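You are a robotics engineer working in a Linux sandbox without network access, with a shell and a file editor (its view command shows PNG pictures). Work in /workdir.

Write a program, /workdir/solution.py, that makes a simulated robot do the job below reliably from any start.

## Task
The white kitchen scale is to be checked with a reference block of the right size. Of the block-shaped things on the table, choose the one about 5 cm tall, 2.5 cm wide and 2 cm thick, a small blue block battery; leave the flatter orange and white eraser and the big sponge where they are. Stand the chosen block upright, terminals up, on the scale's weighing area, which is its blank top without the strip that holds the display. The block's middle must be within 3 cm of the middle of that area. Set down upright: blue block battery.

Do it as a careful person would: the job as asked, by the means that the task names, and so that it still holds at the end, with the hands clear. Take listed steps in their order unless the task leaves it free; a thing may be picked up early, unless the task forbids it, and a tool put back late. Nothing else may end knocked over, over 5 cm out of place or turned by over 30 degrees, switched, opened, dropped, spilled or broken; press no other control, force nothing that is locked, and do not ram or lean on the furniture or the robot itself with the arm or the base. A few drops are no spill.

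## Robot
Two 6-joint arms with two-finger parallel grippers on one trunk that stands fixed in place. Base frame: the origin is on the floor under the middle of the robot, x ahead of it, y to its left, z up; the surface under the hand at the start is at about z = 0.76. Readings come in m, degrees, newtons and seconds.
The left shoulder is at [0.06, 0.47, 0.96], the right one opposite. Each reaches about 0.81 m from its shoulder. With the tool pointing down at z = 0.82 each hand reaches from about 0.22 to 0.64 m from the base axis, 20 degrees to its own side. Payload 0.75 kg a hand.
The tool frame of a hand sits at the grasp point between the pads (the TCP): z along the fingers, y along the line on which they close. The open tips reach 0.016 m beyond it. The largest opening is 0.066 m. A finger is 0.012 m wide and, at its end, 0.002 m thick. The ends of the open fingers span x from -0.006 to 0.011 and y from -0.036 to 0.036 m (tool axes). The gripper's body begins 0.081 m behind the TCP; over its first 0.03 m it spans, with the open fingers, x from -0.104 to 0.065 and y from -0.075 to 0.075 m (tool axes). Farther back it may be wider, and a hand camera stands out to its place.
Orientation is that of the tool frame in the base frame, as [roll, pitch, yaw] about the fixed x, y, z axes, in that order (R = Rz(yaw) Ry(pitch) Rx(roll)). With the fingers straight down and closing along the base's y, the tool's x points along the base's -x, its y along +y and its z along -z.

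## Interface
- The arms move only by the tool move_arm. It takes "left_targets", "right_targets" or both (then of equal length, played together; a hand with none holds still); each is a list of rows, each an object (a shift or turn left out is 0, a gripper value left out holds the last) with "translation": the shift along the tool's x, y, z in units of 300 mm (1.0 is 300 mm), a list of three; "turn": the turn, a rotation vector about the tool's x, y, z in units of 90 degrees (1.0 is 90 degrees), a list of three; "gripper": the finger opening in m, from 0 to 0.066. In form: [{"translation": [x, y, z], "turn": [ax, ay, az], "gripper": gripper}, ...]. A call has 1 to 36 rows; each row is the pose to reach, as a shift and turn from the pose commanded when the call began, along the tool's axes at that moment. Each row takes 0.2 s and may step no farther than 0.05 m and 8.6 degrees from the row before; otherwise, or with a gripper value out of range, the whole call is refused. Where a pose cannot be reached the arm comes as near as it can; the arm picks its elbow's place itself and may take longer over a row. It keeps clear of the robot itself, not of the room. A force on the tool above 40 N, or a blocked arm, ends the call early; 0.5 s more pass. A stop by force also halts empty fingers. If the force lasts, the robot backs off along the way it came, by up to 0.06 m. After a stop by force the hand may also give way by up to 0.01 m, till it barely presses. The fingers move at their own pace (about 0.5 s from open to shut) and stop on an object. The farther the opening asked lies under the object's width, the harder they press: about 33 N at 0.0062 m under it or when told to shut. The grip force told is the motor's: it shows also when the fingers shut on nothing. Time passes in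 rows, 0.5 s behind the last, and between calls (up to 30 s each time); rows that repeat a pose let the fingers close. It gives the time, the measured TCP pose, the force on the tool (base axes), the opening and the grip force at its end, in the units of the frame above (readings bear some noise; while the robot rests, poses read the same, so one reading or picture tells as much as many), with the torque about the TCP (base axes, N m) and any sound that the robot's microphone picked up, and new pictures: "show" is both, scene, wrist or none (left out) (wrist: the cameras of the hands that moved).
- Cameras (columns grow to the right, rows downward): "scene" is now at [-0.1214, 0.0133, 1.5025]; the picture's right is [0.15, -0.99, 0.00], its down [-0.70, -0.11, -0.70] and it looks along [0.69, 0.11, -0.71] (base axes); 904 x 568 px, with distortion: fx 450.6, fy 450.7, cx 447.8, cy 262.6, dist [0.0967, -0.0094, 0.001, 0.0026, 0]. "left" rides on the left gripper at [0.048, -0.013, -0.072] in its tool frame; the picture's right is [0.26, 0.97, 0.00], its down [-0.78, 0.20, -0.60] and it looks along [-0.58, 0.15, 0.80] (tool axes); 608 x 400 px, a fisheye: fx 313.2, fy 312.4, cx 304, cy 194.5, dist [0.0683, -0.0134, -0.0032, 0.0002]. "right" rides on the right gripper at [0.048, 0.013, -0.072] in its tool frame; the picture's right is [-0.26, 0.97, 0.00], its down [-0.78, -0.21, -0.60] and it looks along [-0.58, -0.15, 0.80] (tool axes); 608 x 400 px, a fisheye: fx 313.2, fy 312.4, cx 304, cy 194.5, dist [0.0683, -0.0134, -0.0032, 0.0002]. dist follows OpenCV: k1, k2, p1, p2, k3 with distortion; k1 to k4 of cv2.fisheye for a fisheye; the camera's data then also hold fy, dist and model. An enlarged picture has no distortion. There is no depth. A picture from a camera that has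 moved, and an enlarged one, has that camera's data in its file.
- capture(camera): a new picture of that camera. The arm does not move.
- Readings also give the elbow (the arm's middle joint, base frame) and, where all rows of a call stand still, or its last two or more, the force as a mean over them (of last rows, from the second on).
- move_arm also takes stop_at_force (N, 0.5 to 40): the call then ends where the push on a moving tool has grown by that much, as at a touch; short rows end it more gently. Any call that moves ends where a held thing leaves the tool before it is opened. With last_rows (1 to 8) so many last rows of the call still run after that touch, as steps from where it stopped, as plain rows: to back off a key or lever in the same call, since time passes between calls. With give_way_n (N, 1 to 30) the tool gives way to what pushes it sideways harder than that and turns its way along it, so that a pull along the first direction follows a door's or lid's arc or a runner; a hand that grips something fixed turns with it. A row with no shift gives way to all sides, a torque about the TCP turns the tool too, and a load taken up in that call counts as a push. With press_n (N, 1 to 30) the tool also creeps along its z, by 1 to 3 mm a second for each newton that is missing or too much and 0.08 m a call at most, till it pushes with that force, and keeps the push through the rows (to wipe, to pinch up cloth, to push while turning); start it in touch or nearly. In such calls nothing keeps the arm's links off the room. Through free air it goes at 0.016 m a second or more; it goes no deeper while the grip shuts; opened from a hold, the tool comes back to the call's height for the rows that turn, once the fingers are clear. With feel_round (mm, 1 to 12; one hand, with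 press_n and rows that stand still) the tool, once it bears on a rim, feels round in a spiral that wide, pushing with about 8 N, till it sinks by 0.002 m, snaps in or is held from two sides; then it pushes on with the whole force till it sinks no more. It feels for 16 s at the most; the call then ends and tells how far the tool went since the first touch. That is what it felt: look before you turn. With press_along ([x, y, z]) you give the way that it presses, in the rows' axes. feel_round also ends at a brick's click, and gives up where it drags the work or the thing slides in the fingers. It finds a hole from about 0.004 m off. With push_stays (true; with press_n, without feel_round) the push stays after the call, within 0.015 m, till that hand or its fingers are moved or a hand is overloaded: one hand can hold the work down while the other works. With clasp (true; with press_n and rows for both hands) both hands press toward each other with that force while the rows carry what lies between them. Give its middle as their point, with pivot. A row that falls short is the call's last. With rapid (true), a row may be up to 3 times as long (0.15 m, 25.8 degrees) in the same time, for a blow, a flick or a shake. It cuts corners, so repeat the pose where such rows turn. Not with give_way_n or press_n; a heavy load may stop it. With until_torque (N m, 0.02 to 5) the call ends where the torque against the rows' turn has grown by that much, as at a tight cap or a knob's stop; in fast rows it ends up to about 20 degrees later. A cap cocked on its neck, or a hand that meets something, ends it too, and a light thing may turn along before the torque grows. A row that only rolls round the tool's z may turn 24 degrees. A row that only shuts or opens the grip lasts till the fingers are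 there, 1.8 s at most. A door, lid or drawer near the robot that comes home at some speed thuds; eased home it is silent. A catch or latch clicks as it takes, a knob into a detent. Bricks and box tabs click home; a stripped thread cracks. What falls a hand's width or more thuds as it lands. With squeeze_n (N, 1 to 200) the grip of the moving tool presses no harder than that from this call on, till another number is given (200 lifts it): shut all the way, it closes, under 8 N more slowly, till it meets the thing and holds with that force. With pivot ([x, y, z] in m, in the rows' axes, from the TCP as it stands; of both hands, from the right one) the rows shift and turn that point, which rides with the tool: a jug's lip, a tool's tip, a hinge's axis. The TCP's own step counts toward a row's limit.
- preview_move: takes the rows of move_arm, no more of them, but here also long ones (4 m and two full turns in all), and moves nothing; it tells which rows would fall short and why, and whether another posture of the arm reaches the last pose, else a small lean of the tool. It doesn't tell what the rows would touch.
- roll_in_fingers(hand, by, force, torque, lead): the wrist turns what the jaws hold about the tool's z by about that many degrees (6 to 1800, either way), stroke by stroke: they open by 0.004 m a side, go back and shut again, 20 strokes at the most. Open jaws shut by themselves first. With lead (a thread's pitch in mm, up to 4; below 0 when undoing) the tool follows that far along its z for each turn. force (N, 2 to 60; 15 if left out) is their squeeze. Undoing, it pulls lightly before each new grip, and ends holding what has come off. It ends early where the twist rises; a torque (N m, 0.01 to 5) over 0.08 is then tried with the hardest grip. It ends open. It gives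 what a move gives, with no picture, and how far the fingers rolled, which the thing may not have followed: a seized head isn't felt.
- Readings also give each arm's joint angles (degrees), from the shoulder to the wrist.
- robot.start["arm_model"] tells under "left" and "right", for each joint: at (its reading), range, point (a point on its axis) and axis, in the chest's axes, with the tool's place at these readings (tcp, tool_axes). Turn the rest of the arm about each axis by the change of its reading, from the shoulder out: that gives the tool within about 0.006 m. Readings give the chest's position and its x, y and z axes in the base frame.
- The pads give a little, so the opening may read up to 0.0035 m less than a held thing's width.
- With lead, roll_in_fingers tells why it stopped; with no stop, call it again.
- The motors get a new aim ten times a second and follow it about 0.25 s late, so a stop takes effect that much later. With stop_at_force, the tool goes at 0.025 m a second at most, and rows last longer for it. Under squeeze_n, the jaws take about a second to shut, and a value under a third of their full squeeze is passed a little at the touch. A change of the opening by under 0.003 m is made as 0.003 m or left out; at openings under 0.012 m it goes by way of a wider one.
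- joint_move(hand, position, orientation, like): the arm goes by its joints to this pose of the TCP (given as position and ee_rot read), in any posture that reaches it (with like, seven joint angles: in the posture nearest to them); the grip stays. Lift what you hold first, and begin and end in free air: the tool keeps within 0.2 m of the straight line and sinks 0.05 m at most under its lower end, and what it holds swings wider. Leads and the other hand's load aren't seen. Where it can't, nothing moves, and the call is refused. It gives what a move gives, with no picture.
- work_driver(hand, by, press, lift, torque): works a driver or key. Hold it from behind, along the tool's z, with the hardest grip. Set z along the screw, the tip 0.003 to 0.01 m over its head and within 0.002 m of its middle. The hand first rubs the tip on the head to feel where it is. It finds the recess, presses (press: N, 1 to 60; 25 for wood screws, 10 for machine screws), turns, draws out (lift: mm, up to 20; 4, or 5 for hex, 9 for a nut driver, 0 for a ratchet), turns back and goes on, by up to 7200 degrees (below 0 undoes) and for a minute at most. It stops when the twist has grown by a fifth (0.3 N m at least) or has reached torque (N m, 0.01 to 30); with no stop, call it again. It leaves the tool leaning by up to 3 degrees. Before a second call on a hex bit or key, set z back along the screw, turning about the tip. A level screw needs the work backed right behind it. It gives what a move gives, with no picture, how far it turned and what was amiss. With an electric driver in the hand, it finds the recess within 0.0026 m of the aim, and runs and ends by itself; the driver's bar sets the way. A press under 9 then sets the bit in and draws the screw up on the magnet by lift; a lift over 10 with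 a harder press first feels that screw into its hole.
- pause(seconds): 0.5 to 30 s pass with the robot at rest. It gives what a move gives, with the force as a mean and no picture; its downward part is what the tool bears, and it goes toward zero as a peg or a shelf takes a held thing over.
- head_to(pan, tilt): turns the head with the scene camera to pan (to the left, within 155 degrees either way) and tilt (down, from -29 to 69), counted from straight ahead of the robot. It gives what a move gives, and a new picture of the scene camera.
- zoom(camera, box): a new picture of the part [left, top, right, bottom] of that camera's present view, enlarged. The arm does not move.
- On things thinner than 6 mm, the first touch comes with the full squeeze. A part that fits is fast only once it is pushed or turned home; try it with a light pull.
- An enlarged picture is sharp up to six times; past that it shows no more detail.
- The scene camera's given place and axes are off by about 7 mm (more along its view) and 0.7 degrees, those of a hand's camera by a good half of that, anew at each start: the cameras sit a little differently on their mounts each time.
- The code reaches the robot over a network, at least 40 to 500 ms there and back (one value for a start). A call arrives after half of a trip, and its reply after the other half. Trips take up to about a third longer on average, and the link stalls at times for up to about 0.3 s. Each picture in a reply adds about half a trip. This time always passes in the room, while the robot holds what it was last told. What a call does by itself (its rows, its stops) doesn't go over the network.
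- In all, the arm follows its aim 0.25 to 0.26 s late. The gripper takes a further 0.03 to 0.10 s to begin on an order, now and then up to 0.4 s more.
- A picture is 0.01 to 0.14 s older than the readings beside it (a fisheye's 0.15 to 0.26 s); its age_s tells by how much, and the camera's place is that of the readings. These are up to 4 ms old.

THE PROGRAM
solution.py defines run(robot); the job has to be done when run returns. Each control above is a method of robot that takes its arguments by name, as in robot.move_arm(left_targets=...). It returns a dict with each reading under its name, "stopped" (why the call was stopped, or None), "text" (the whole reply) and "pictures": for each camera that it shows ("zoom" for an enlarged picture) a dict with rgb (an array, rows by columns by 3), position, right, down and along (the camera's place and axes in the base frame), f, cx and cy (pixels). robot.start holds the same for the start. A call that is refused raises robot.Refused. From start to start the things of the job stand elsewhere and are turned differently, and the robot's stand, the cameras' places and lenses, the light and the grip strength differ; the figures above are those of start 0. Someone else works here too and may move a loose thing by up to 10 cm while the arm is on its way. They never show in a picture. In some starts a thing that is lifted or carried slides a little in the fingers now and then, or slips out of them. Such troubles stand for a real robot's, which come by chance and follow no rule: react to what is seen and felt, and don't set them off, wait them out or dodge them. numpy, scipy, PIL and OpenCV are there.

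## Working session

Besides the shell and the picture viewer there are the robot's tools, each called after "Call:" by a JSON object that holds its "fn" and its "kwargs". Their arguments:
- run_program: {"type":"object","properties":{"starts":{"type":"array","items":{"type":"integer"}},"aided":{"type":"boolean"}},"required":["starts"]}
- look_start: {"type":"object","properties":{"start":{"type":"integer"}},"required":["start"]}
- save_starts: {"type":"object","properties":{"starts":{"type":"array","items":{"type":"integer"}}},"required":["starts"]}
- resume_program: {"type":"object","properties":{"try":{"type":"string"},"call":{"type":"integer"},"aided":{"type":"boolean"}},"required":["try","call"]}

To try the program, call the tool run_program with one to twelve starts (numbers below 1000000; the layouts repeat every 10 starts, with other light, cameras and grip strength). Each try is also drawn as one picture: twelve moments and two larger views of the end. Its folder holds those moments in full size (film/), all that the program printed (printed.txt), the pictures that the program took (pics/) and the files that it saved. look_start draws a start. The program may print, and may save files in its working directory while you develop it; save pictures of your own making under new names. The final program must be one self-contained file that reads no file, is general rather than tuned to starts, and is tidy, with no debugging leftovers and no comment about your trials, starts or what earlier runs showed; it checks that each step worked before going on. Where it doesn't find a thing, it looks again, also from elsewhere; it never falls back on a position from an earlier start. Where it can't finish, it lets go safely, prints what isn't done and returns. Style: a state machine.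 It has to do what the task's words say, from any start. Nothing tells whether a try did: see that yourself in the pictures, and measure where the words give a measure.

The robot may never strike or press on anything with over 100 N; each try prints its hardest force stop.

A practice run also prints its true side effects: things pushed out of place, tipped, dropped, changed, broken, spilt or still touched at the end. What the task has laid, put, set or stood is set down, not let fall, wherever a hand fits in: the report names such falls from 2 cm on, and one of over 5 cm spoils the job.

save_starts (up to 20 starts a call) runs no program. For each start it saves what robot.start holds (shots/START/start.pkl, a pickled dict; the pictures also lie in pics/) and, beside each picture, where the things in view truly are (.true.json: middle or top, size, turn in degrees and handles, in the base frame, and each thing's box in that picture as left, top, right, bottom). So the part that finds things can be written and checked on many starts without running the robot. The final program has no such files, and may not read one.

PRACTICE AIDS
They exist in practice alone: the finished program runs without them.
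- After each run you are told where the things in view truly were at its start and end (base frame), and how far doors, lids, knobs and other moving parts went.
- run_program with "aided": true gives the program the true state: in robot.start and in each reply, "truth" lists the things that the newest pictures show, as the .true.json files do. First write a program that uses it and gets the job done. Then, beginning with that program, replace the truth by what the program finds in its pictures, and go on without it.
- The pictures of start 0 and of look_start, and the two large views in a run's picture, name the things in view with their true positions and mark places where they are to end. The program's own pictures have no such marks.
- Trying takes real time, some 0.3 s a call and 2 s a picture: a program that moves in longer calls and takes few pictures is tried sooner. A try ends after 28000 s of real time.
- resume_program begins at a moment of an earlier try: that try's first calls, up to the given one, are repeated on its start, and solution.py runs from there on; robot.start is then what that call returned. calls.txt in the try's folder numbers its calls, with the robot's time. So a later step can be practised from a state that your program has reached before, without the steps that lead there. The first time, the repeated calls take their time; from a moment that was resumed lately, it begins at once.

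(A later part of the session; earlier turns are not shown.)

```bash
cd /workdir; cat dev/src/f_job.py
```

```text
# ---------------------------------------------------------------- the job

def angle_between(a, b):
    return np.degrees(np.arccos(np.clip(unit(a) @ unit(b), -1, 1)))


def squared_up(held):
    """The battery's pose in the tool's axes once the fingers have pressed two of its faces flat."""
    axis = held.axes[:, np.argmax(np.abs(held.axes[1]))]
    turn = np.cross(axis * np.sign(axis[1]), [0, 1, 0])
    return Pose(held.at, as_matrix(turn) @ held.axes)


class Job:
    """The state machine. Each state is a method that does one step, checks it and returns the next state."""
    HEAD_POSES = [(0, 50), (25, 45), (-25, 45), (0, 65)]
    ON_TARGET = 0.02
    MAX_STEPS = 150
    MAX_SETBACKS = 12

    def __init__(self, robot):
        self.link = Link(robot)
        self.arms = [Arm(self.link, "left"), Arm(self.link, "right")]
        self.scene = self.scale = self.relief = self.planner = None
        self.guesses = []  # ways in which the battery may rest
        self.battery = None  # as last found
        self.tolerance = 0.02  # how far the hand camera and the scene camera may disagree about it
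        self.sighted = None  # as the working hand's camera has it
        self.suspects = []  # places where the battery may be
        self.grasp = self.goal = None
        self.held = None  # the battery in the tool's axes, while it is in the hand
        self.at_grip = None  # takes the held battery from how it looks to how it is
        self.failures = []  # hand poses at which a grasp did not work out
        self.set_downs = 0
        self.trouble = "it took too many steps"

    def run(self):
        state, steps, setbacks = self.survey, 0, 0
        while state is not None:
            steps += 1
            if steps > self.MAX_STEPS or setbacks > self.MAX_SETBACKS:
                state = self.give_up
            try:
                state = state()
            except (Setback, self.link.robot.Refused) as trouble:
                self.trouble = f"{state.__name__}: {trouble}"
                print("Setback in", self.trouble)
                setbacks += 1
                state = None if state == self.give_up else self.recover

    def new_planner(self):
        self.planner = Planner(self.arms, self.relief, self.scale, self.battery, stop_cost=1.0 + self.set_downs)

    # Looking

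    def enlarge(self, point, half_height):
        """An enlarged scene picture that reaches so far above and below the point."""
        rows, columns = self.scene.light.shape
        middle = self.scene.project(point)
        half = half_height * self.scene.picture["f"] / norm(point - self.scene.camera.at) * np.array([columns / rows, 1])
        half = np.minimum(half, [columns / 2, rows / 2])
        middle = np.clip(middle, half, [columns, rows] - half)
        box = np.rint(np.r_[middle - half, middle + half]).astype(int).tolist()
        return View(self.link.call("zoom", camera="scene", box=box)["pictures"]["zoom"])

    def check_scale(self):
        """Looks at the scale again; tells whether it has been moved."""
        scale = find_scale(self.enlarge(self.scale.at, 0.22), self.scale)
        if scale is None or scale is self.scale:
            return False
        self.scale = scale
        self.relief.put_scale(scale)
        self.new_planner()
        return True

    def find_battery(self, view, close_up):
        """Looks at the blue spots of a picture, each through close_up; tells whether one of them is the battery."""
        found = []
        for spot in blue_spots(view, 3):
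            self.suspects.append(spot)
            guesses = guess_battery(close_up(spot), spot, self.relief)
            found += [guesses] if guesses else []
            if guesses and guesses[0].areas.min() < 0.0002:
                break
        self.guesses = min(found, key=min, default=[])
        return bool(found)

    def look_down(self, arm, point):
        """Takes the empty hand to where its camera overlooks the point; returns the picture."""
        heading = turn_about(2, np.arctan2(*(point - arm.shoulder)[1::-1]))
        for tilt, back, height in ((20, 0.18, 0.21), (35, 0.22, 0.16), (5, 0.08, 0.2)):
            tool = Pose(point + heading @ [-back, 0, height], heading @ turn_about(1, np.radians(180 - tilt)))
            if arm.leeway(arm.posture(tool)).min() > np.radians(3):
                self.travel(arm, tool)
                return arm.look()
        return None

    def sight_battery(self, own_spread):
        """Fits the battery, as it stands or lies, to a new picture of the working hand's camera."""
        view = self.arm.look()
        fit = BATTERY.search(self.sighted, own_spread, view, view.blue, 0.003)
        if fit.quality < 0.4:
            raise Setback("the hand camera does not see the battery where it was")
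        self.sighted = fit.pose

    def identify(self):
        """Weighs the guesses by a picture of the working hand's camera; returns the likeliest and its fit."""
        view = self.arm.look()
        doubts = [self.arm.doubt(guess.outline, guess.spread(0.007)) for guess in self.guesses]
        fits = [BATTERY.search(guess.outline, doubt, view, view.blue, 0.003) for guess, doubt in zip(self.guesses, doubts)]
        spot = max(fits, key=lambda fit: fit.quality).pose.at
        for guess, doubt, fit in zip(self.guesses, doubts, fits):
            surprise = norm(np.linalg.solve(doubt, guess.outline.step_to(fit.pose))) ** 2
            guess.areas += mismatch(fit.pose, view, spot) + 0.00001 * surprise
        guess, fit = min(zip(self.guesses, fits), key=lambda pair: pair[0])
        if fit.seen < 0.55 or fit.matched < 0.55:
            raise Setback("the hand camera does not see the battery where it was")
        if norm(fit.pose.at - guess.outline.at) > self.tolerance:
            self.tolerance += 0.008
            raise Setback("the battery seems to have been moved")
        return guess, fit

    def sight_held(self):
        """Checks the grip and measures how the battery has slid in it."""
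        if not self.gripping():
            raise Setback("the battery has left the fingers")
        view, tool = self.arm.look(), self.arm.pose
        expected = tool @ self.held @ self.at_grip.inverse()
        for wider in (1, 2.5):
            freedom = spread((0.003 * wider, 0.001, 0.003 * wider), (1, 6 * wider, 1), tool.axes)
            fit = BATTERY.search(expected, freedom, view, view.blue, 0.003)
            if fit.quality > 0.5:
                # A side seen at a grazing angle mirrors its background and may feign a small tilt about a corner.
                travel = norm(fit.pose.place(BATTERY_CORNERS) - expected.place(BATTERY_CORNERS), axis=1)
                if travel.min() > 0.0022 or travel.max() > 0.006:
                    self.held = squared_up(tool.inverse() @ fit.pose @ self.at_grip)
                return

    # Moving

    def gripping(self):
        return self.held is not None and abs(self.arm.gap - grip_width(self.held.inverse())) < 0.005

    def travel(self, arm, tool):
        legs = route(arm, arm.angles, arm.posture(tool), hand_points(FULL_OPENING), self.relief, 0.07, 0.035)
        if legs is None:
            raise Setback(f"the {arm.side} hand finds no way")
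        arm.follow(np.concatenate(legs), FULL_OPENING)

    def take_arm(self, arm):
        self.arm = arm
        for other in self.arms:
            if other is not arm:
                self.park(other)

    def park(self, arm):
        if not arm.parked and arm.pose.at[2] < TABLE_Z + 0.2 and self.relief is not None:
            self.travel(arm, arm.home)
        arm.park()

    def let_go(self):
        opening = widest_opening(self.arm.pose, self.arm.gap, self.relief)
        self.arm.set_fingers(opening)
        if self.arm.gap < opening - 0.008:
            raise Setback("the fingers did not open")
        self.held = None

    # States

    def survey(self):
        """Finds the scale, the other things and the battery with the scene camera."""
        for arm in self.arms:
            self.park(arm)
        self.suspects = [] if self.battery is None else [self.battery.at]
        self.scale = self.battery = None
        for pan, tilt in self.HEAD_POSES:
            self.scene = View(self.link.call("head_to", pan=pan, tilt=tilt)["pictures"]["scene"])
            middle = self.enlarge(np.array([0.45, 0.0, TABLE_Z]), 0.3)
            for view in (middle, self.scene):
                if self.scale is None:
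                    self.scale = find_scale(view)
                    if self.scale is None:
                        continue
                    self.relief = Relief(view, self.scale)
                if self.find_battery(view, lambda spot: self.enlarge(spot, 0.07)):
                    return self.judge
        if self.scale is None:
            raise Setback("the scale is not to be seen")
        return self.search

    def search(self):
        """Looks for the battery with the hand cameras."""
        sweep = [np.array([x, y, TABLE_Z]) for y in (0.15, -0.1, 0.35, -0.35) for x in (0.5, 0.33)]
        for point in self.suspects[:3] + sweep:
            arm = min(self.arms, key=lambda arm: norm(point - arm.shoulder))
            self.take_arm(arm)
            if not arm.calibrated:
                self.calibrate()
            view = self.look_down(arm, point)
            if view is not None and self.find_battery(view, lambda spot: view):
                return self.judge
        raise Setback("the battery is not to be seen")

    def judge(self):
        """Ends the job if the battery stands, terminals up, in the middle of the weighing area."""
        self.battery = min(self.guesses).pose
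        off = norm((self.battery.at - pan_middle(self.scale))[:2])
        if off < self.ON_TARGET and angle_between(self.battery.axes[:, 2], UP) < 10:
            for arm in self.arms:
                self.park(arm)
            print(f"Done: the battery stands on the scale, {off * 1000:.0f} mm from the middle of the weighing area.")
            return None
        self.new_planner()
        return self.plan

    def plan(self):
        """Chooses the arm and the grasp."""
        choice = self.planner.pick(self.failures)
        if choice is None:
            self.trouble = "no way was found to get the battery onto the scale"
            return self.give_up
        arm, self.grasp = choice
        self.take_arm(arm)
        return self.approach if arm.calibrated else self.calibrate

    def calibrate(self):
        """Learns the working arm's errors by a look at the scale."""
        arm = self.arm
        view = self.look_down(arm, self.scale.at)
        if self.check_scale():
            raise Setback("the scale has been moved")
        if view is not None:
            fit = PLATE.search(self.scale, arm.doubt(self.scale, spread(0.003, 0.5)), view, view.white, 0.006)
            if fit.quality > 0.45:
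                arm.learn(fit, self.scale, spread(0.002, 0.4))
        arm.calibrated = True
        return self.plan

    def approach(self):
        """Brings the open hand behind the battery and checks the battery and the grasp by the hand camera."""
        arm = self.arm
        self.failures.append(self.battery @ self.grasp)
        self.travel(arm, (self.battery @ self.grasp).backed(STANDOFF))
        guess, fit = self.identify()
        self.failures.pop()
        if not alike_axes(guess.pose.axes, self.battery.axes) or norm(guess.pose.at - self.battery.at) > 0.004:
            return self.judge
        from_hand = arm.pose.inverse() @ fit.pose @ guess.outline.inverse() @ self.battery
        arm.learn(fit, guess.outline, guess.spread((0.003, 0.003, 0.001)))
        self.sighted = arm.pose @ from_hand
        choice = self.planner.pick(self.failures, (arm, self.grasp))
        if choice is None or choice[0] is not arm:
            return self.plan
        turn = norm(self.grasp.step_to(choice[1])[3:])
        self.grasp = choice[1]
        return self.line_up if turn < np.radians(16) else self.approach

    def line_up(self):
        """Steers the hand by its camera to just behind the battery."""
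        arm = self.arm
        self.failures.append(self.battery @ self.grasp)
        for _ in range(3):
            arm.glide((self.sighted @ self.grasp).backed(0.048))
            self.sight_battery(spread(0.003, (0.7, 0.7, 2)))
            if norm(arm.pose.at - (self.sighted @ self.grasp).backed(0.048).at) < 0.004:
                return self.grip
        raise Setback("the hand does not come into line with the battery")

    def grip(self):
        """Moves in round the battery and shuts the fingers."""
        arm = self.arm
        arm.set_fingers(widest_opening(self.battery @ self.grasp, grip_width(self.grasp), self.relief))
        for _ in range(3):
            arm.glide(self.sighted @ self.grasp)
            self.sight_battery(spread(0.002, (0.5, 0.5, 1.5)))
            off = np.abs((arm.pose.inverse() @ self.sighted @ self.grasp).at)
            if off.max() < 0.003:
                break
        if off.max() > 0.008:
            raise Setback("the battery is not between the fingers")
        arm.set_fingers(0.0)
        view, tool = arm.look(), arm.pose
        self.held = squared_up(tool.inverse() @ self.sighted)
        if not self.gripping():
            raise Setback("the fingers have not shut on the battery")
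        fit = BATTERY.search(tool @ self.held, spread((0.002, 0.003, 0.002), (1.5, 3, 1.5), tool.axes), view, view.blue, 0.003)
        looks = tool.inverse() @ fit.pose if fit.quality > 0.5 else self.held
        self.held = Pose(looks.at, self.held.axes)
        self.at_grip = looks.inverse() @ self.held
        self.goal = None
        self.failures.pop()
        return self.carry

    def carry(self):
        """Lifts the battery until it is clear, then takes it to just above the place where it is to be set down."""
        arm, before = self.arm, self.held
        choice = self.planner.place(arm, before.inverse(), self.goal)
        if choice is None:
            return self.put_back
        self.goal, (up, across) = choice
        lifted = arm.pose_at(up[-1])
        too_low = lifted.at[2] - arm.pose.at[2] > 0.005
        arm.follow(arm.line(arm.pose, lifted.shifted(0.002 * UP)) if too_low else np.r_[up, across])
        self.sight_held()
        slide = before.step_to(self.held)
        if self.check_scale() or too_low or norm(slide[:3]) > 0.006 or norm(slide[3:]) > np.radians(6):
            return self.carry
        return self.set_down

    def set_down(self):
        """Lowers the battery till it touches, and lets go if it then rests as it should."""
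        for _ in range(3):
            self.arm.touch_down(self.goal @ self.held.inverse())
            self.sight_held()
            if angle_between((self.arm.pose @ self.held).axes[2], self.goal.axes[2]) < 7:
                break
            self.arm.glide(self.arm.pose.shifted(0.012 * UP))
        else:
            return self.put_back
        self.let_go()
        self.battery = self.goal
        self.set_downs += 1
        return self.withdraw

    def put_back(self):
        """Sets the battery down right under the hand."""
        battery = self.arm.pose @ self.held
        drop = self.relief.room(battery.place(BATTERY_CORNERS), self.relief.heights).min()
        self.arm.touch_down(self.arm.pose.shifted(-drop * UP))
        self.let_go()
        self.battery = battery
        return self.withdraw

    def withdraw(self):
        """Draws the empty hand back along its fingers, clear of the battery."""
        arm = self.arm
        if arm.pose.at[2] < TABLE_Z + 0.1:
            arm.glide(arm.pose.backed(0.055).shifted(0.008 * UP))
        return self.survey

    def recover(self):
        """After a setback: goes on with the battery if it is still in the hand, else starts afresh."""
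        if self.gripping():
            return self.carry
        if self.held is not None and self.arm.gap > 0.01:
            return self.put_back
        self.held = None
        return self.withdraw

    def give_up(self):
        print("Not done: the battery has not been stood on the scale's weighing area;", self.trouble)
        if self.held is not None and self.arm.gap > 0.01:
            self.put_back()
        self.withdraw()
        for arm in self.arms:
            self.park(arm)
        return None


def run(robot):
    Job(robot).run()
```

```bash
cd /workdir; cat dev/src/a_base.py dev/src/e_plan.py; cat dev/src/z_dev.py; cat dev/ed.py dev/build.sh
```

```text
"""Stands the blue block battery upright, terminals up, on the middle of the kitchen scale's weighing area."""
from dataclasses import dataclass
from itertools import product

import cv2
import numpy as np
from numpy.linalg import norm
from scipy.spatial.transform import Rotation

UP = np.array([0.0, 0.0, 1.0])
TABLE_Z = 0.76
BATTERY_SIZE = np.array([0.0261, 0.017, 0.0453])  # the body; its z points to the terminals
BATTERY_CORNERS = np.array(list(product((-0.5, 0.5), repeat=3))) * BATTERY_SIZE
SCALE_SIZE = np.array([0.22, 0.17, 0.018])  # its x points away from the display
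SCALE_PLATE = 0.005  # thickness of the white top plate
PAN_OFFSET = 0.018  # from the middle of the scale to the middle of the weighing area


# ---------------------------------------------------------------- geometry

def turn_about(axis, angle):
    """Rotation matrices about the x, y or z axis (0, 1, 2), for one angle or an array of them."""
    angle = np.asarray(angle, float)
    i, j = (axis + 1) % 3, (axis + 2) % 3
    matrix = np.zeros(angle.shape + (3, 3))
    matrix[..., axis, axis] = 1
    matrix[..., i, i] = matrix[..., j, j] = np.cos(angle)
    matrix[..., j, i] = np.sin(angle)
    matrix[..., i, j] = -np.sin(angle)
    return matrix


def unit(vectors):
    return vectors / np.maximum(norm(vectors, axis=-1, keepdims=True), 1e-12)


def ramp(values, zero, one):
    return np.clip((values - zero) / (one - zero), 0, 1)


def as_matrix(rotation_vector):
    return Rotation.from_rotvec(rotation_vector).as_matrix()


def as_vector(matrix):
    return Rotation.from_matrix(matrix).as_rotvec()


@dataclass(frozen=True)
class Pose:
    """A position and an orientation, or arrays of them."""
    at: np.ndarray
    axes: np.ndarray

    def __matmul__(self, other):
        return Pose(self.at + (self.axes @ other.at[..., None])[..., 0], self.axes @ other.axes)

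    def __getitem__(self, index):
        return Pose(self.at[index], self.axes[index])

    @staticmethod
    def stack(poses):
        return Pose(np.array([pose.at for pose in poses]), np.array([pose.axes for pose in poses]))

    def inverse(self):
        back = np.swapaxes(self.axes, -1, -2)
        return Pose(-(back @ self.at[..., None])[..., 0], back)

    def place(self, points):
        """Points given in this frame, in the outer one."""
        return self.at[..., None, :] + points @ np.swapaxes(self.axes, -1, -2)

    def shifted(self, shift):
        return Pose(self.at + shift, self.axes)

    def backed(self, distance):
        """Moved back along its own z."""
        return self.shifted(-distance * self.axes[..., 2])

    def moved(self, step):
        """Moved by a step of six numbers: a shift and a rotation vector, both in the outer axes."""
        return Pose(self.at + step[..., :3], as_matrix(step[..., 3:]) @ self.axes)

    def step_to(self, other):
        return np.r_[other.at - self.at, as_vector(other.axes @ self.axes.T)]


def spread(shift, turn, axes=np.eye(3)):
    """How far a pose may be off, along (m) and about (degrees) the given axes, as a matrix on steps."""
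    return np.kron(np.eye(2), axes) * np.r_[np.broadcast_to(shift, 3), np.radians(np.broadcast_to(turn, 3))]


# ---------------------------------------------------------------- planning

FULL_OPENING = 0.066
STANDOFF = 0.07  # how far behind a grasp the hand stops for its first look
CLEARANCE = 0.02  # how far over other things the battery is carried
HOVER = 0.024  # how far over its place the battery is brought


def hand_outline():
    """Points on the hand in the tool's axes, how each moves with the opening, and the room that each should have."""
    fingers = [(x, side * y, z, side, 0.002 if z > 0 else 0.004)
               for z, half, outer in ((0.016, 0.007, 0.003), (0.0, 0.011, 0.009), (-0.02, 0.018, 0.018),
                                      (-0.04, 0.025, 0.027), (-0.06, 0.03, 0.027))
               for x, y, side in product((-half, half), (0, outer), (-1, 1))]
    rail = product((-0.037, 0.03), np.linspace(-0.075, 0.075, 7), (-0.072, -0.1))
    camera = [(x, y, z) for (x, z), y in product(((0.053, -0.072), (0.065, -0.083), (0.065, -0.11)), (-0.034, 0, 0.034))]
    mount = [(x, y, z) for (x, z), y in product(((-0.07, -0.085), (-0.104, -0.1), (-0.115, -0.12)), (-0.028, 0, 0.028))]
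    table = np.array(fingers + [(*point, 0, 0.008) for point in (*rail, *camera, *mount)])
    return table[:, :3], table[:, 3:4] * [0, 0.5, 0], table[:, 4]


HAND_POINTS, HAND_SPREAD, HAND_MARGINS = hand_outline()


def hand_points(opening):
    return HAND_POINTS + np.asarray(opening)[..., None, None] * HAND_SPREAD


def grasp_table():
    """Ways to hold the battery, as poses of the tool in its axes, with a cost that favours deep grips on wide faces."""
    grasps, costs = [], []
    for closing, way, angle, depth in product(range(3), (1, -1), np.radians(np.arange(0, 360, 7.5)), (0, 0.005, 0.01, 0.014)):
        y, a, b = np.roll(np.eye(3), -closing, axis=0)
        z = np.cos(angle) * a + np.sin(angle) * b
        for along in (0.0,) if closing == 2 else (0.003, 0.01):
            grasps.append(Pose(along * UP - depth * z, np.column_stack([np.cross(way * y, z), way * y, z])))
            costs.append((0.2, 0.0, 1.5)[closing] + 50 * depth + 20 * along)
    return Pose.stack(grasps), np.array(costs)


GRASPS, GRASP_COSTS = grasp_table()


def grip_width(grasp):
    return np.abs(grasp.axes[..., 1]) @ (BATTERY_SIZE + 0.003 * UP)


def crowding(tools, opening, relief):
    """The cost of the hand's nearness to the table and the things on it, at the poses and on the way in."""
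    touch = near = 0
    for distance in (0, 0.02, 0.04):
        points = tools.backed(distance).place(hand_points(opening))
        touch = np.maximum(touch, (HAND_MARGINS - relief.room(points, relief.near)).max(-1))
        near = np.maximum(near, (2 * HAND_MARGINS - relief.room(points, relief.wide)).max(-1))
    through_table = tools.place(hand_points(opening))[..., 2].min(-1) < TABLE_Z + 0.0005
    return np.where(through_table, np.inf, 3 * ramp(touch, 0, 0.004) + 300 * touch + 60 * near)


def widest_opening(tool, width, relief):
    """The widest opening at which the fingers come no nearer to other things than they must."""
    openings = np.minimum(width + np.array([0.036, 0.028, 0.02, 0.014]), FULL_OPENING)
    return float(openings[np.argmin(crowding(tool, openings, relief) + [0, 0.1, 0.3, 1.0])])


def route(arm, start, goal, points, relief, margin, pace):
    """Angles that lead up, and angles that lead across and down to the goal, just high enough to keep the points clear.

    None if the way is out of reach.
    """
    def raised(angles):
        pose = arm.pose_at(angles)
        return np.r_[[angles], arm.line(pose, pose.shifted(UP * max(height - pose.at[2], 0)), min(pace, 0.02))]

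    height = arm.pose_at(np.array([start, goal])).at[:, 2].min()
    for _ in range(20):
        up, down = raised(start), raised(goal)[::-1]
        across = arm.sweep(up[-1], down[0], pace)
        lack = margin - relief.room(arm.pose_at(np.r_[up[-1:], across]).place(points), relief.wide).min()
        if lack < 0.001:
            path = np.r_[up, across, down[1:]]
            smooth = np.abs(np.diff(path, axis=0)).max() < np.radians(30)
            within = (arm.leeway(path) > np.minimum(arm.leeway(start), 0) - 0.005).all()
            return (up[1:], path[len(up):]) if smooth and within else None
        height += max(lack, 0.004)
    return None


class Planner:
    """Chooses arm, grasp and the place to set down: the weighing area, or a stop from which that can be reached."""
    EASY = 4.0  # a direct transfer up to this cost is taken without looking for stops
    HOPELESS = 40.0

    def __init__(self, arms, relief, scale, battery, stop_cost):
        self.arms, self.relief, self.scale, self.battery = arms, relief, scale, battery
        self.stop_cost = stop_cost
        self.stops = None

    def efforts(self, arm, places, grasps):
        """For each place and grasp, the cost of the hand's being there, and the arm's best angles for it."""
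        tools = places[:, None] @ grasps[None]
        costs, angles = np.full(tools.at.shape[:2], np.inf), np.zeros(tools.at.shape[:2] + (6,))
        index = np.nonzero((tools.axes[..., 2, 2] < -0.45) & (np.abs(tools.axes[..., 2, 1]) < 0.5))
        tools = tools[index]
        postures = arm.posture(Pose.stack([tools.shifted(-0.015 * UP), tools.shifted(0.04 * UP), tools.backed(STANDOFF)]))
        leeway = np.degrees(arm.leeway(postures)).min(0)
        pitch, roll = np.degrees(postures[..., 4]).min(0), np.degrees(np.ptp(postures[..., 3], axis=0))
        wrist_x = tools.backed(arm.hand).at[:, 0]
        cost = ((ramp(leeway / [5, 3, 38, 25, 12, 25], 1, 0) ** 2).sum(-1) + 2 * ramp(pitch, 24, 10) + roll / 60
                + 0.1 * np.abs(postures[0, :, 3]) + ramp(tools.axes[:, 2, 2], -0.72, -0.45) + 2 * ramp(wrist_x, 0.21, 0.16))
        able = (leeway.min(-1) > 0) & (pitch > 10) & (roll < 45) & (wrist_x > 0.16)
        cost[able] += crowding(tools[able], np.minimum(grip_width(grasps)[index[1][able]] + 0.02, FULL_OPENING), self.relief)
        costs[index], angles[index] = np.where(able, cost, np.inf), postures[0]
        return costs, angles

    @staticmethod
    def resting(spots, rests, turns):
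        return Pose.stack([Pose(spot + UP * rest_height(rest), turn_about(2, yaw) @ rest)
                           for spot, rest, yaw in product(spots, rests, np.linspace(0, 2 * np.pi, turns, endpoint=False))])

    def free_spots(self):
        """A few clear, level places on the table, the nearest to the battery first."""
        clear = cv2.distanceTransform((self.relief.heights == 0).astype(np.uint8), cv2.DIST_L2, 5) * TableGrid.CELL
        points = TableGrid.points(0)
        cost = norm(points - self.battery.at, axis=-1) - 3 * np.minimum(clear, 0.07)
        cost[(clear < 0.04) | (np.abs(points[..., 0] - 0.44) > 0.1) | (np.abs(points[..., 1]) > 0.36)] = np.inf
        spots = []
        while len(spots) < 4 and np.isfinite(cost).any():
            spots.append(points.reshape(-1, 3)[cost.argmin()])
            cost[norm(points - spots[-1], axis=-1) < 0.09] = np.inf
        return spots

    def goals(self, with_stops):
        """Places to set the battery down at, and for each the cost of the work that would be left."""
        finals = self.resting([pan_middle(self.scale)], RESTS[:1], 36)
        if not with_stops:
            return finals, np.zeros(36)
        if self.stops is None:
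            rests = RESTS + [rest @ FLIPS[3] for rest in RESTS[1:]]
            if self.battery.axes[2, 2] < -0.7:
                rests.append(FLIPS[1])
            places = self.resting(self.free_spots() + [pan_middle(self.scale)], rests, 12)
            places = places[(norm(places.at - self.battery.at, axis=-1) > 0.03)
                            | ~alike_axes(places.axes, self.battery.axes)]
            left = np.full(len(places.at), self.HOPELESS / 2)
            for arm in self.arms:
                ending = GRASP_COSTS + self.efforts(arm, finals, GRASPS)[0].min(0)
                useful = np.isfinite(ending)
                left = np.minimum(left, (self.efforts(arm, places, GRASPS[useful])[0] + ending[useful]).min(1, initial=np.inf))
            self.stops = places, left + self.stop_cost + 2 * norm(places.at - self.battery.at, axis=-1)
        places, left = self.stops
        return Pose(np.r_[finals.at, places.at], np.r_[finals.axes, places.axes]), np.r_[np.zeros(36), left]

    def carries(self, arm, grasps, starts, with_stops):
        places, left = self.goals(with_stops)
        costs, ends = self.efforts(arm, places, grasps)
        return costs + left[:, None] + 0.15 * np.abs(ends - starts)[..., 3:].sum(-1), places

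    def carry_route(self, arm, grasp, start, place):
        points = np.r_[hand_points(grip_width(grasp)), grasp.inverse().place(BATTERY_CORNERS)]
        return route(arm, start, arm.posture((place @ grasp).shifted(HOVER * UP)), points, self.relief, CLEARANCE, 0.02)

    def pick(self, failures, begun=None):
        """The arm and the grasp, or None. Hand poses that failed before cost more, and an arm and grasp begun with less."""
        def likeness(grasps, tool):
            return ramp(((self.battery @ grasps).axes * tool.axes).sum((1, 2)), 2.75, 2.95)

        for with_stops in (False, True):
            options = []
            for arm in self.arms:
                (here,), (starts,) = self.efforts(arm, self.battery[None], GRASPS)
                able = np.flatnonzero(np.isfinite(here))
                grasps, starts = GRASPS[able], starts[able]
                costs, places = self.carries(arm, grasps, starts, with_stops)
                total = here[able] + GRASP_COSTS[able] + costs.min(0) + 0.2 * (not arm.calibrated)
                total += sum(1.5 * likeness(grasps, tool) for tool in failures)
                if begun is not None and begun[0] is arm:
                    total -= 0.7 * likeness(grasps, self.battery @ begun[1])
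                options += [(total[k], arm, grasps[k], starts[k], places[costs[:, k].argmin()]) for k in np.argsort(total)[:30]]
            for cost, arm, grasp, start, place in sorted(options, key=lambda option: option[0]):
                if cost < (self.HOPELESS if with_stops else self.EASY) and self.carry_route(arm, grasp, start, place):
                    return arm, grasp
        return None

    def place(self, arm, grasp, begun=None):
        """Where to set down the held battery, and the route to just above there; or None. A place begun with costs less."""
        for with_stops in (False, True):
            costs, places = self.carries(arm, grasp[None], arm.angles, with_stops)
            if begun is not None:
                costs[norm(places.at - begun.at, axis=1) < 0.002] -= 2.0
            for k in np.argsort(costs[:, 0])[:20]:
                if costs[k, 0] < (self.HOPELESS if with_stops else self.EASY):
                    legs = self.carry_route(arm, grasp, arm.angles, places[k])
                    if legs:
                        return places[k], legs
        return None


# ================================================================ DEV ONLY
import pickle, builtins, traceback, time
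np.set_printoptions(precision=1, suppress=True, linewidth=200)
LOG = []
FITS = []
_OUT = open('out.txt', 'w')
def dprint(*a): builtins.print(*a, file=_OUT, flush=True)
def print(*a): builtins.print(*a); dprint('>>', *a)
TAG = ['']
TRUTH = {}
def _note(r):
    for o in r.get('truth', []): TRUTH[o['name']] = o
_call = Link.call
def _logged(self, control, **kw):
    r = _call(self, control, **kw); 
    if control != 'preview_move': LOG.append((control, TAG[0], kw, r)); _note(r)
    return r
Link.call = _logged
def _tb():
    b = TRUTH.get('block battery')
    return b and f"T{b['centre']} y{b['yaw']} t{b['tilt']}"
def _p(p): return 'None' if p is None else f"{np.round(p.at*1e3).astype(int).tolist()} x{np.degrees(np.arctan2(p.axes[1,0],p.axes[0,0])):.0f} z{np.round(p.axes[:,2],2).tolist()}"
def _wrap_state(name):
    fn = getattr(Job, name)
    def state(self):
        TAG[0] = name; t = time.process_time()
        try: return fn(self)
        finally:
            a = self.arm
            dprint(f"[{name}] t={self.link.readings['time_s']} cpu={time.process_time()-t:.1f} {a.side} q={np.degrees(a.angles).round().astype(int).tolist()} gap={a.gap} bat={_p(self.battery)} {_tb()}")
            if name == 'judge': dprint('   scale', _p(self.scale), TRUTH.get('kitchen scale', {}).get('centre'))
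            if name in ('plan','approach') and self.grasp is not None:
                tl = self.battery @ self.grasp
                dprint(f"   tilt {np.degrees(np.arccos(-tl.axes[2,2])):.0f} {'cam' if tl.axes[2,0]<0 else 'mount'}-low w {grip_width(self.grasp)*1e3:.0f} at {self.grasp.at*1e3} err {np.degrees(a.error[:6])} {a.error[6:]*1e3}")
            if name == 'carry': dprint('   goal', _p(self.goal))
    state.__name__ = name
    setattr(Job, name, state)
for _n in 'survey search judge plan calibrate approach line_up grip carry set_down put_back withdraw recover give_up'.split(): _wrap_state(_n)
_search = Block.search
def _s(self, prior, freedom, view, image, width):
    f = _search(self, prior, freedom, view, image, width); s = prior.step_to(f.pose)
    kind = 'bat' if self is BATTERY else 'plate'
    FITS.append((TAG[0], kind, next(k for k in range(len(LOG)-1, -1, -1) if any(p is view.picture for p in LOG[k][3].get('pictures', {}).values())), view.camera.at, view.camera.axes, prior.at, prior.axes, f.pose.at, f.pose.axes, f.seen, f.matched))
    if view.picture.get('model') == 'fisheye':
        dprint(f"     fit {kind} d={s[:3]*1e3} {np.degrees(s[3:])} seen {f.seen:.2f} m {f.matched:.2f} -> {_p(f.pose)} {_tb() if kind=='bat' else ''}")
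    return f
Block.search = _s
_follow = Arm.follow
def _f(self, path, opening=None, free=True):
    try: _follow(self, path, opening, free)
    finally:
        e = self.pose_at(path[-1]).step_to(self.pose)
        dprint(f"     move n={len(path)} z={self.pose.at[2]*1e3:.1f} e={e[:3]*1e3} dq={np.degrees(self.angles-path[-1])}" + ('' if free else ' slow'))
Arm.follow = _f
_td = Arm.touch_down
def _t(self, tool):
    k = len(LOG)
    try: _td(self, tool)
    finally:
        dprint('     touch', f'want {tool.at[2]*1e3:.0f} got {self.pose.at[2]*1e3:.0f}', [round(r[self.side+'_position'][2]*1e3,1) for m,t,kw,r in LOG[k:]], 'Fz', [round(r[self.side+'_force'][2]) for m,t,kw,r in LOG[k:]][-5:], _tb())
Arm.touch_down = _t
def _rest(p): return ['edge','flat','up'][np.abs(p.axes[2]).argmax()]+('!' if p.axes[2,2]<-.7 else '')+f'{p.at[2]*1e3:.0f}'+(f'~{np.degrees(np.arccos(p.axes[2,2])):.0f}' if np.abs(p.axes[2]).max()<.99 else '')
def _wrap_guess(name):
    fn = getattr(Job, name)
    def f(self, *a):
        try: return fn(self, *a)
        finally: dprint('     guesses', ' | '.join(f'{_rest(g.pose)} {(g.areas*1e6).round().astype(int).tolist()}' for g in self.guesses))
    setattr(Job, name, f)
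_wrap_guess('find_battery'); _wrap_guess('identify')
def prepare(job): pass
#EXTRA
def run(robot):
    LOG.append(('start', '', {}, robot.start)); _note(robot.start)
    job = Job(robot)
    try:
        prepare(job)
        job.run()
    except Exception:
        dprint(traceback.format_exc()); raise
    finally:
        for a in job.arms: dprint(a.side, 'lag', np.round(np.degrees(a.lag), 2).tolist())
        pickle.dump(LOG, open('log.pkl', 'wb')); pickle.dump(FITS, open('fits.pkl', 'wb'))
A='dev/src/a_base.py'; B='dev/src/b_vision.py'; C='dev/src/c_find.py'; D='dev/src/d_arm.py'; P='dev/src/e_plan.py'; J='dev/src/f_job.py'; Z='dev/src/z_dev.py'
def sub(path, old, new):
    s=open(path).read(); assert s.count(old)==1,(path,old,s.count(old)); open(path,'w').write(s.replace(old,new))
def cut(path, a, b, new):
    s=open(path).read(); assert s.count(a)==1,(path,a,s.count(a)); i=s.index(a); j=s.index(b,i+1) if b else len(s); open(path,'w').write(s[:i]+new+s[j:])
#!/bin/bash
# build.sh final | dev [extra.py]
cd /workdir
cat dev/src/[a-y]_*.py > solution.py
if [ "$1" != final ]; then
python3 - "$2" <<'P'
import sys
s=open('dev/src/z_dev.py').read()
if sys.argv[1]: s=s.replace('#EXTRA',open(sys.argv[1]).read())
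open('solution.py','a').write(s)
P
fi
python3 -m py_compile solution.py && wc -l solution.py
```

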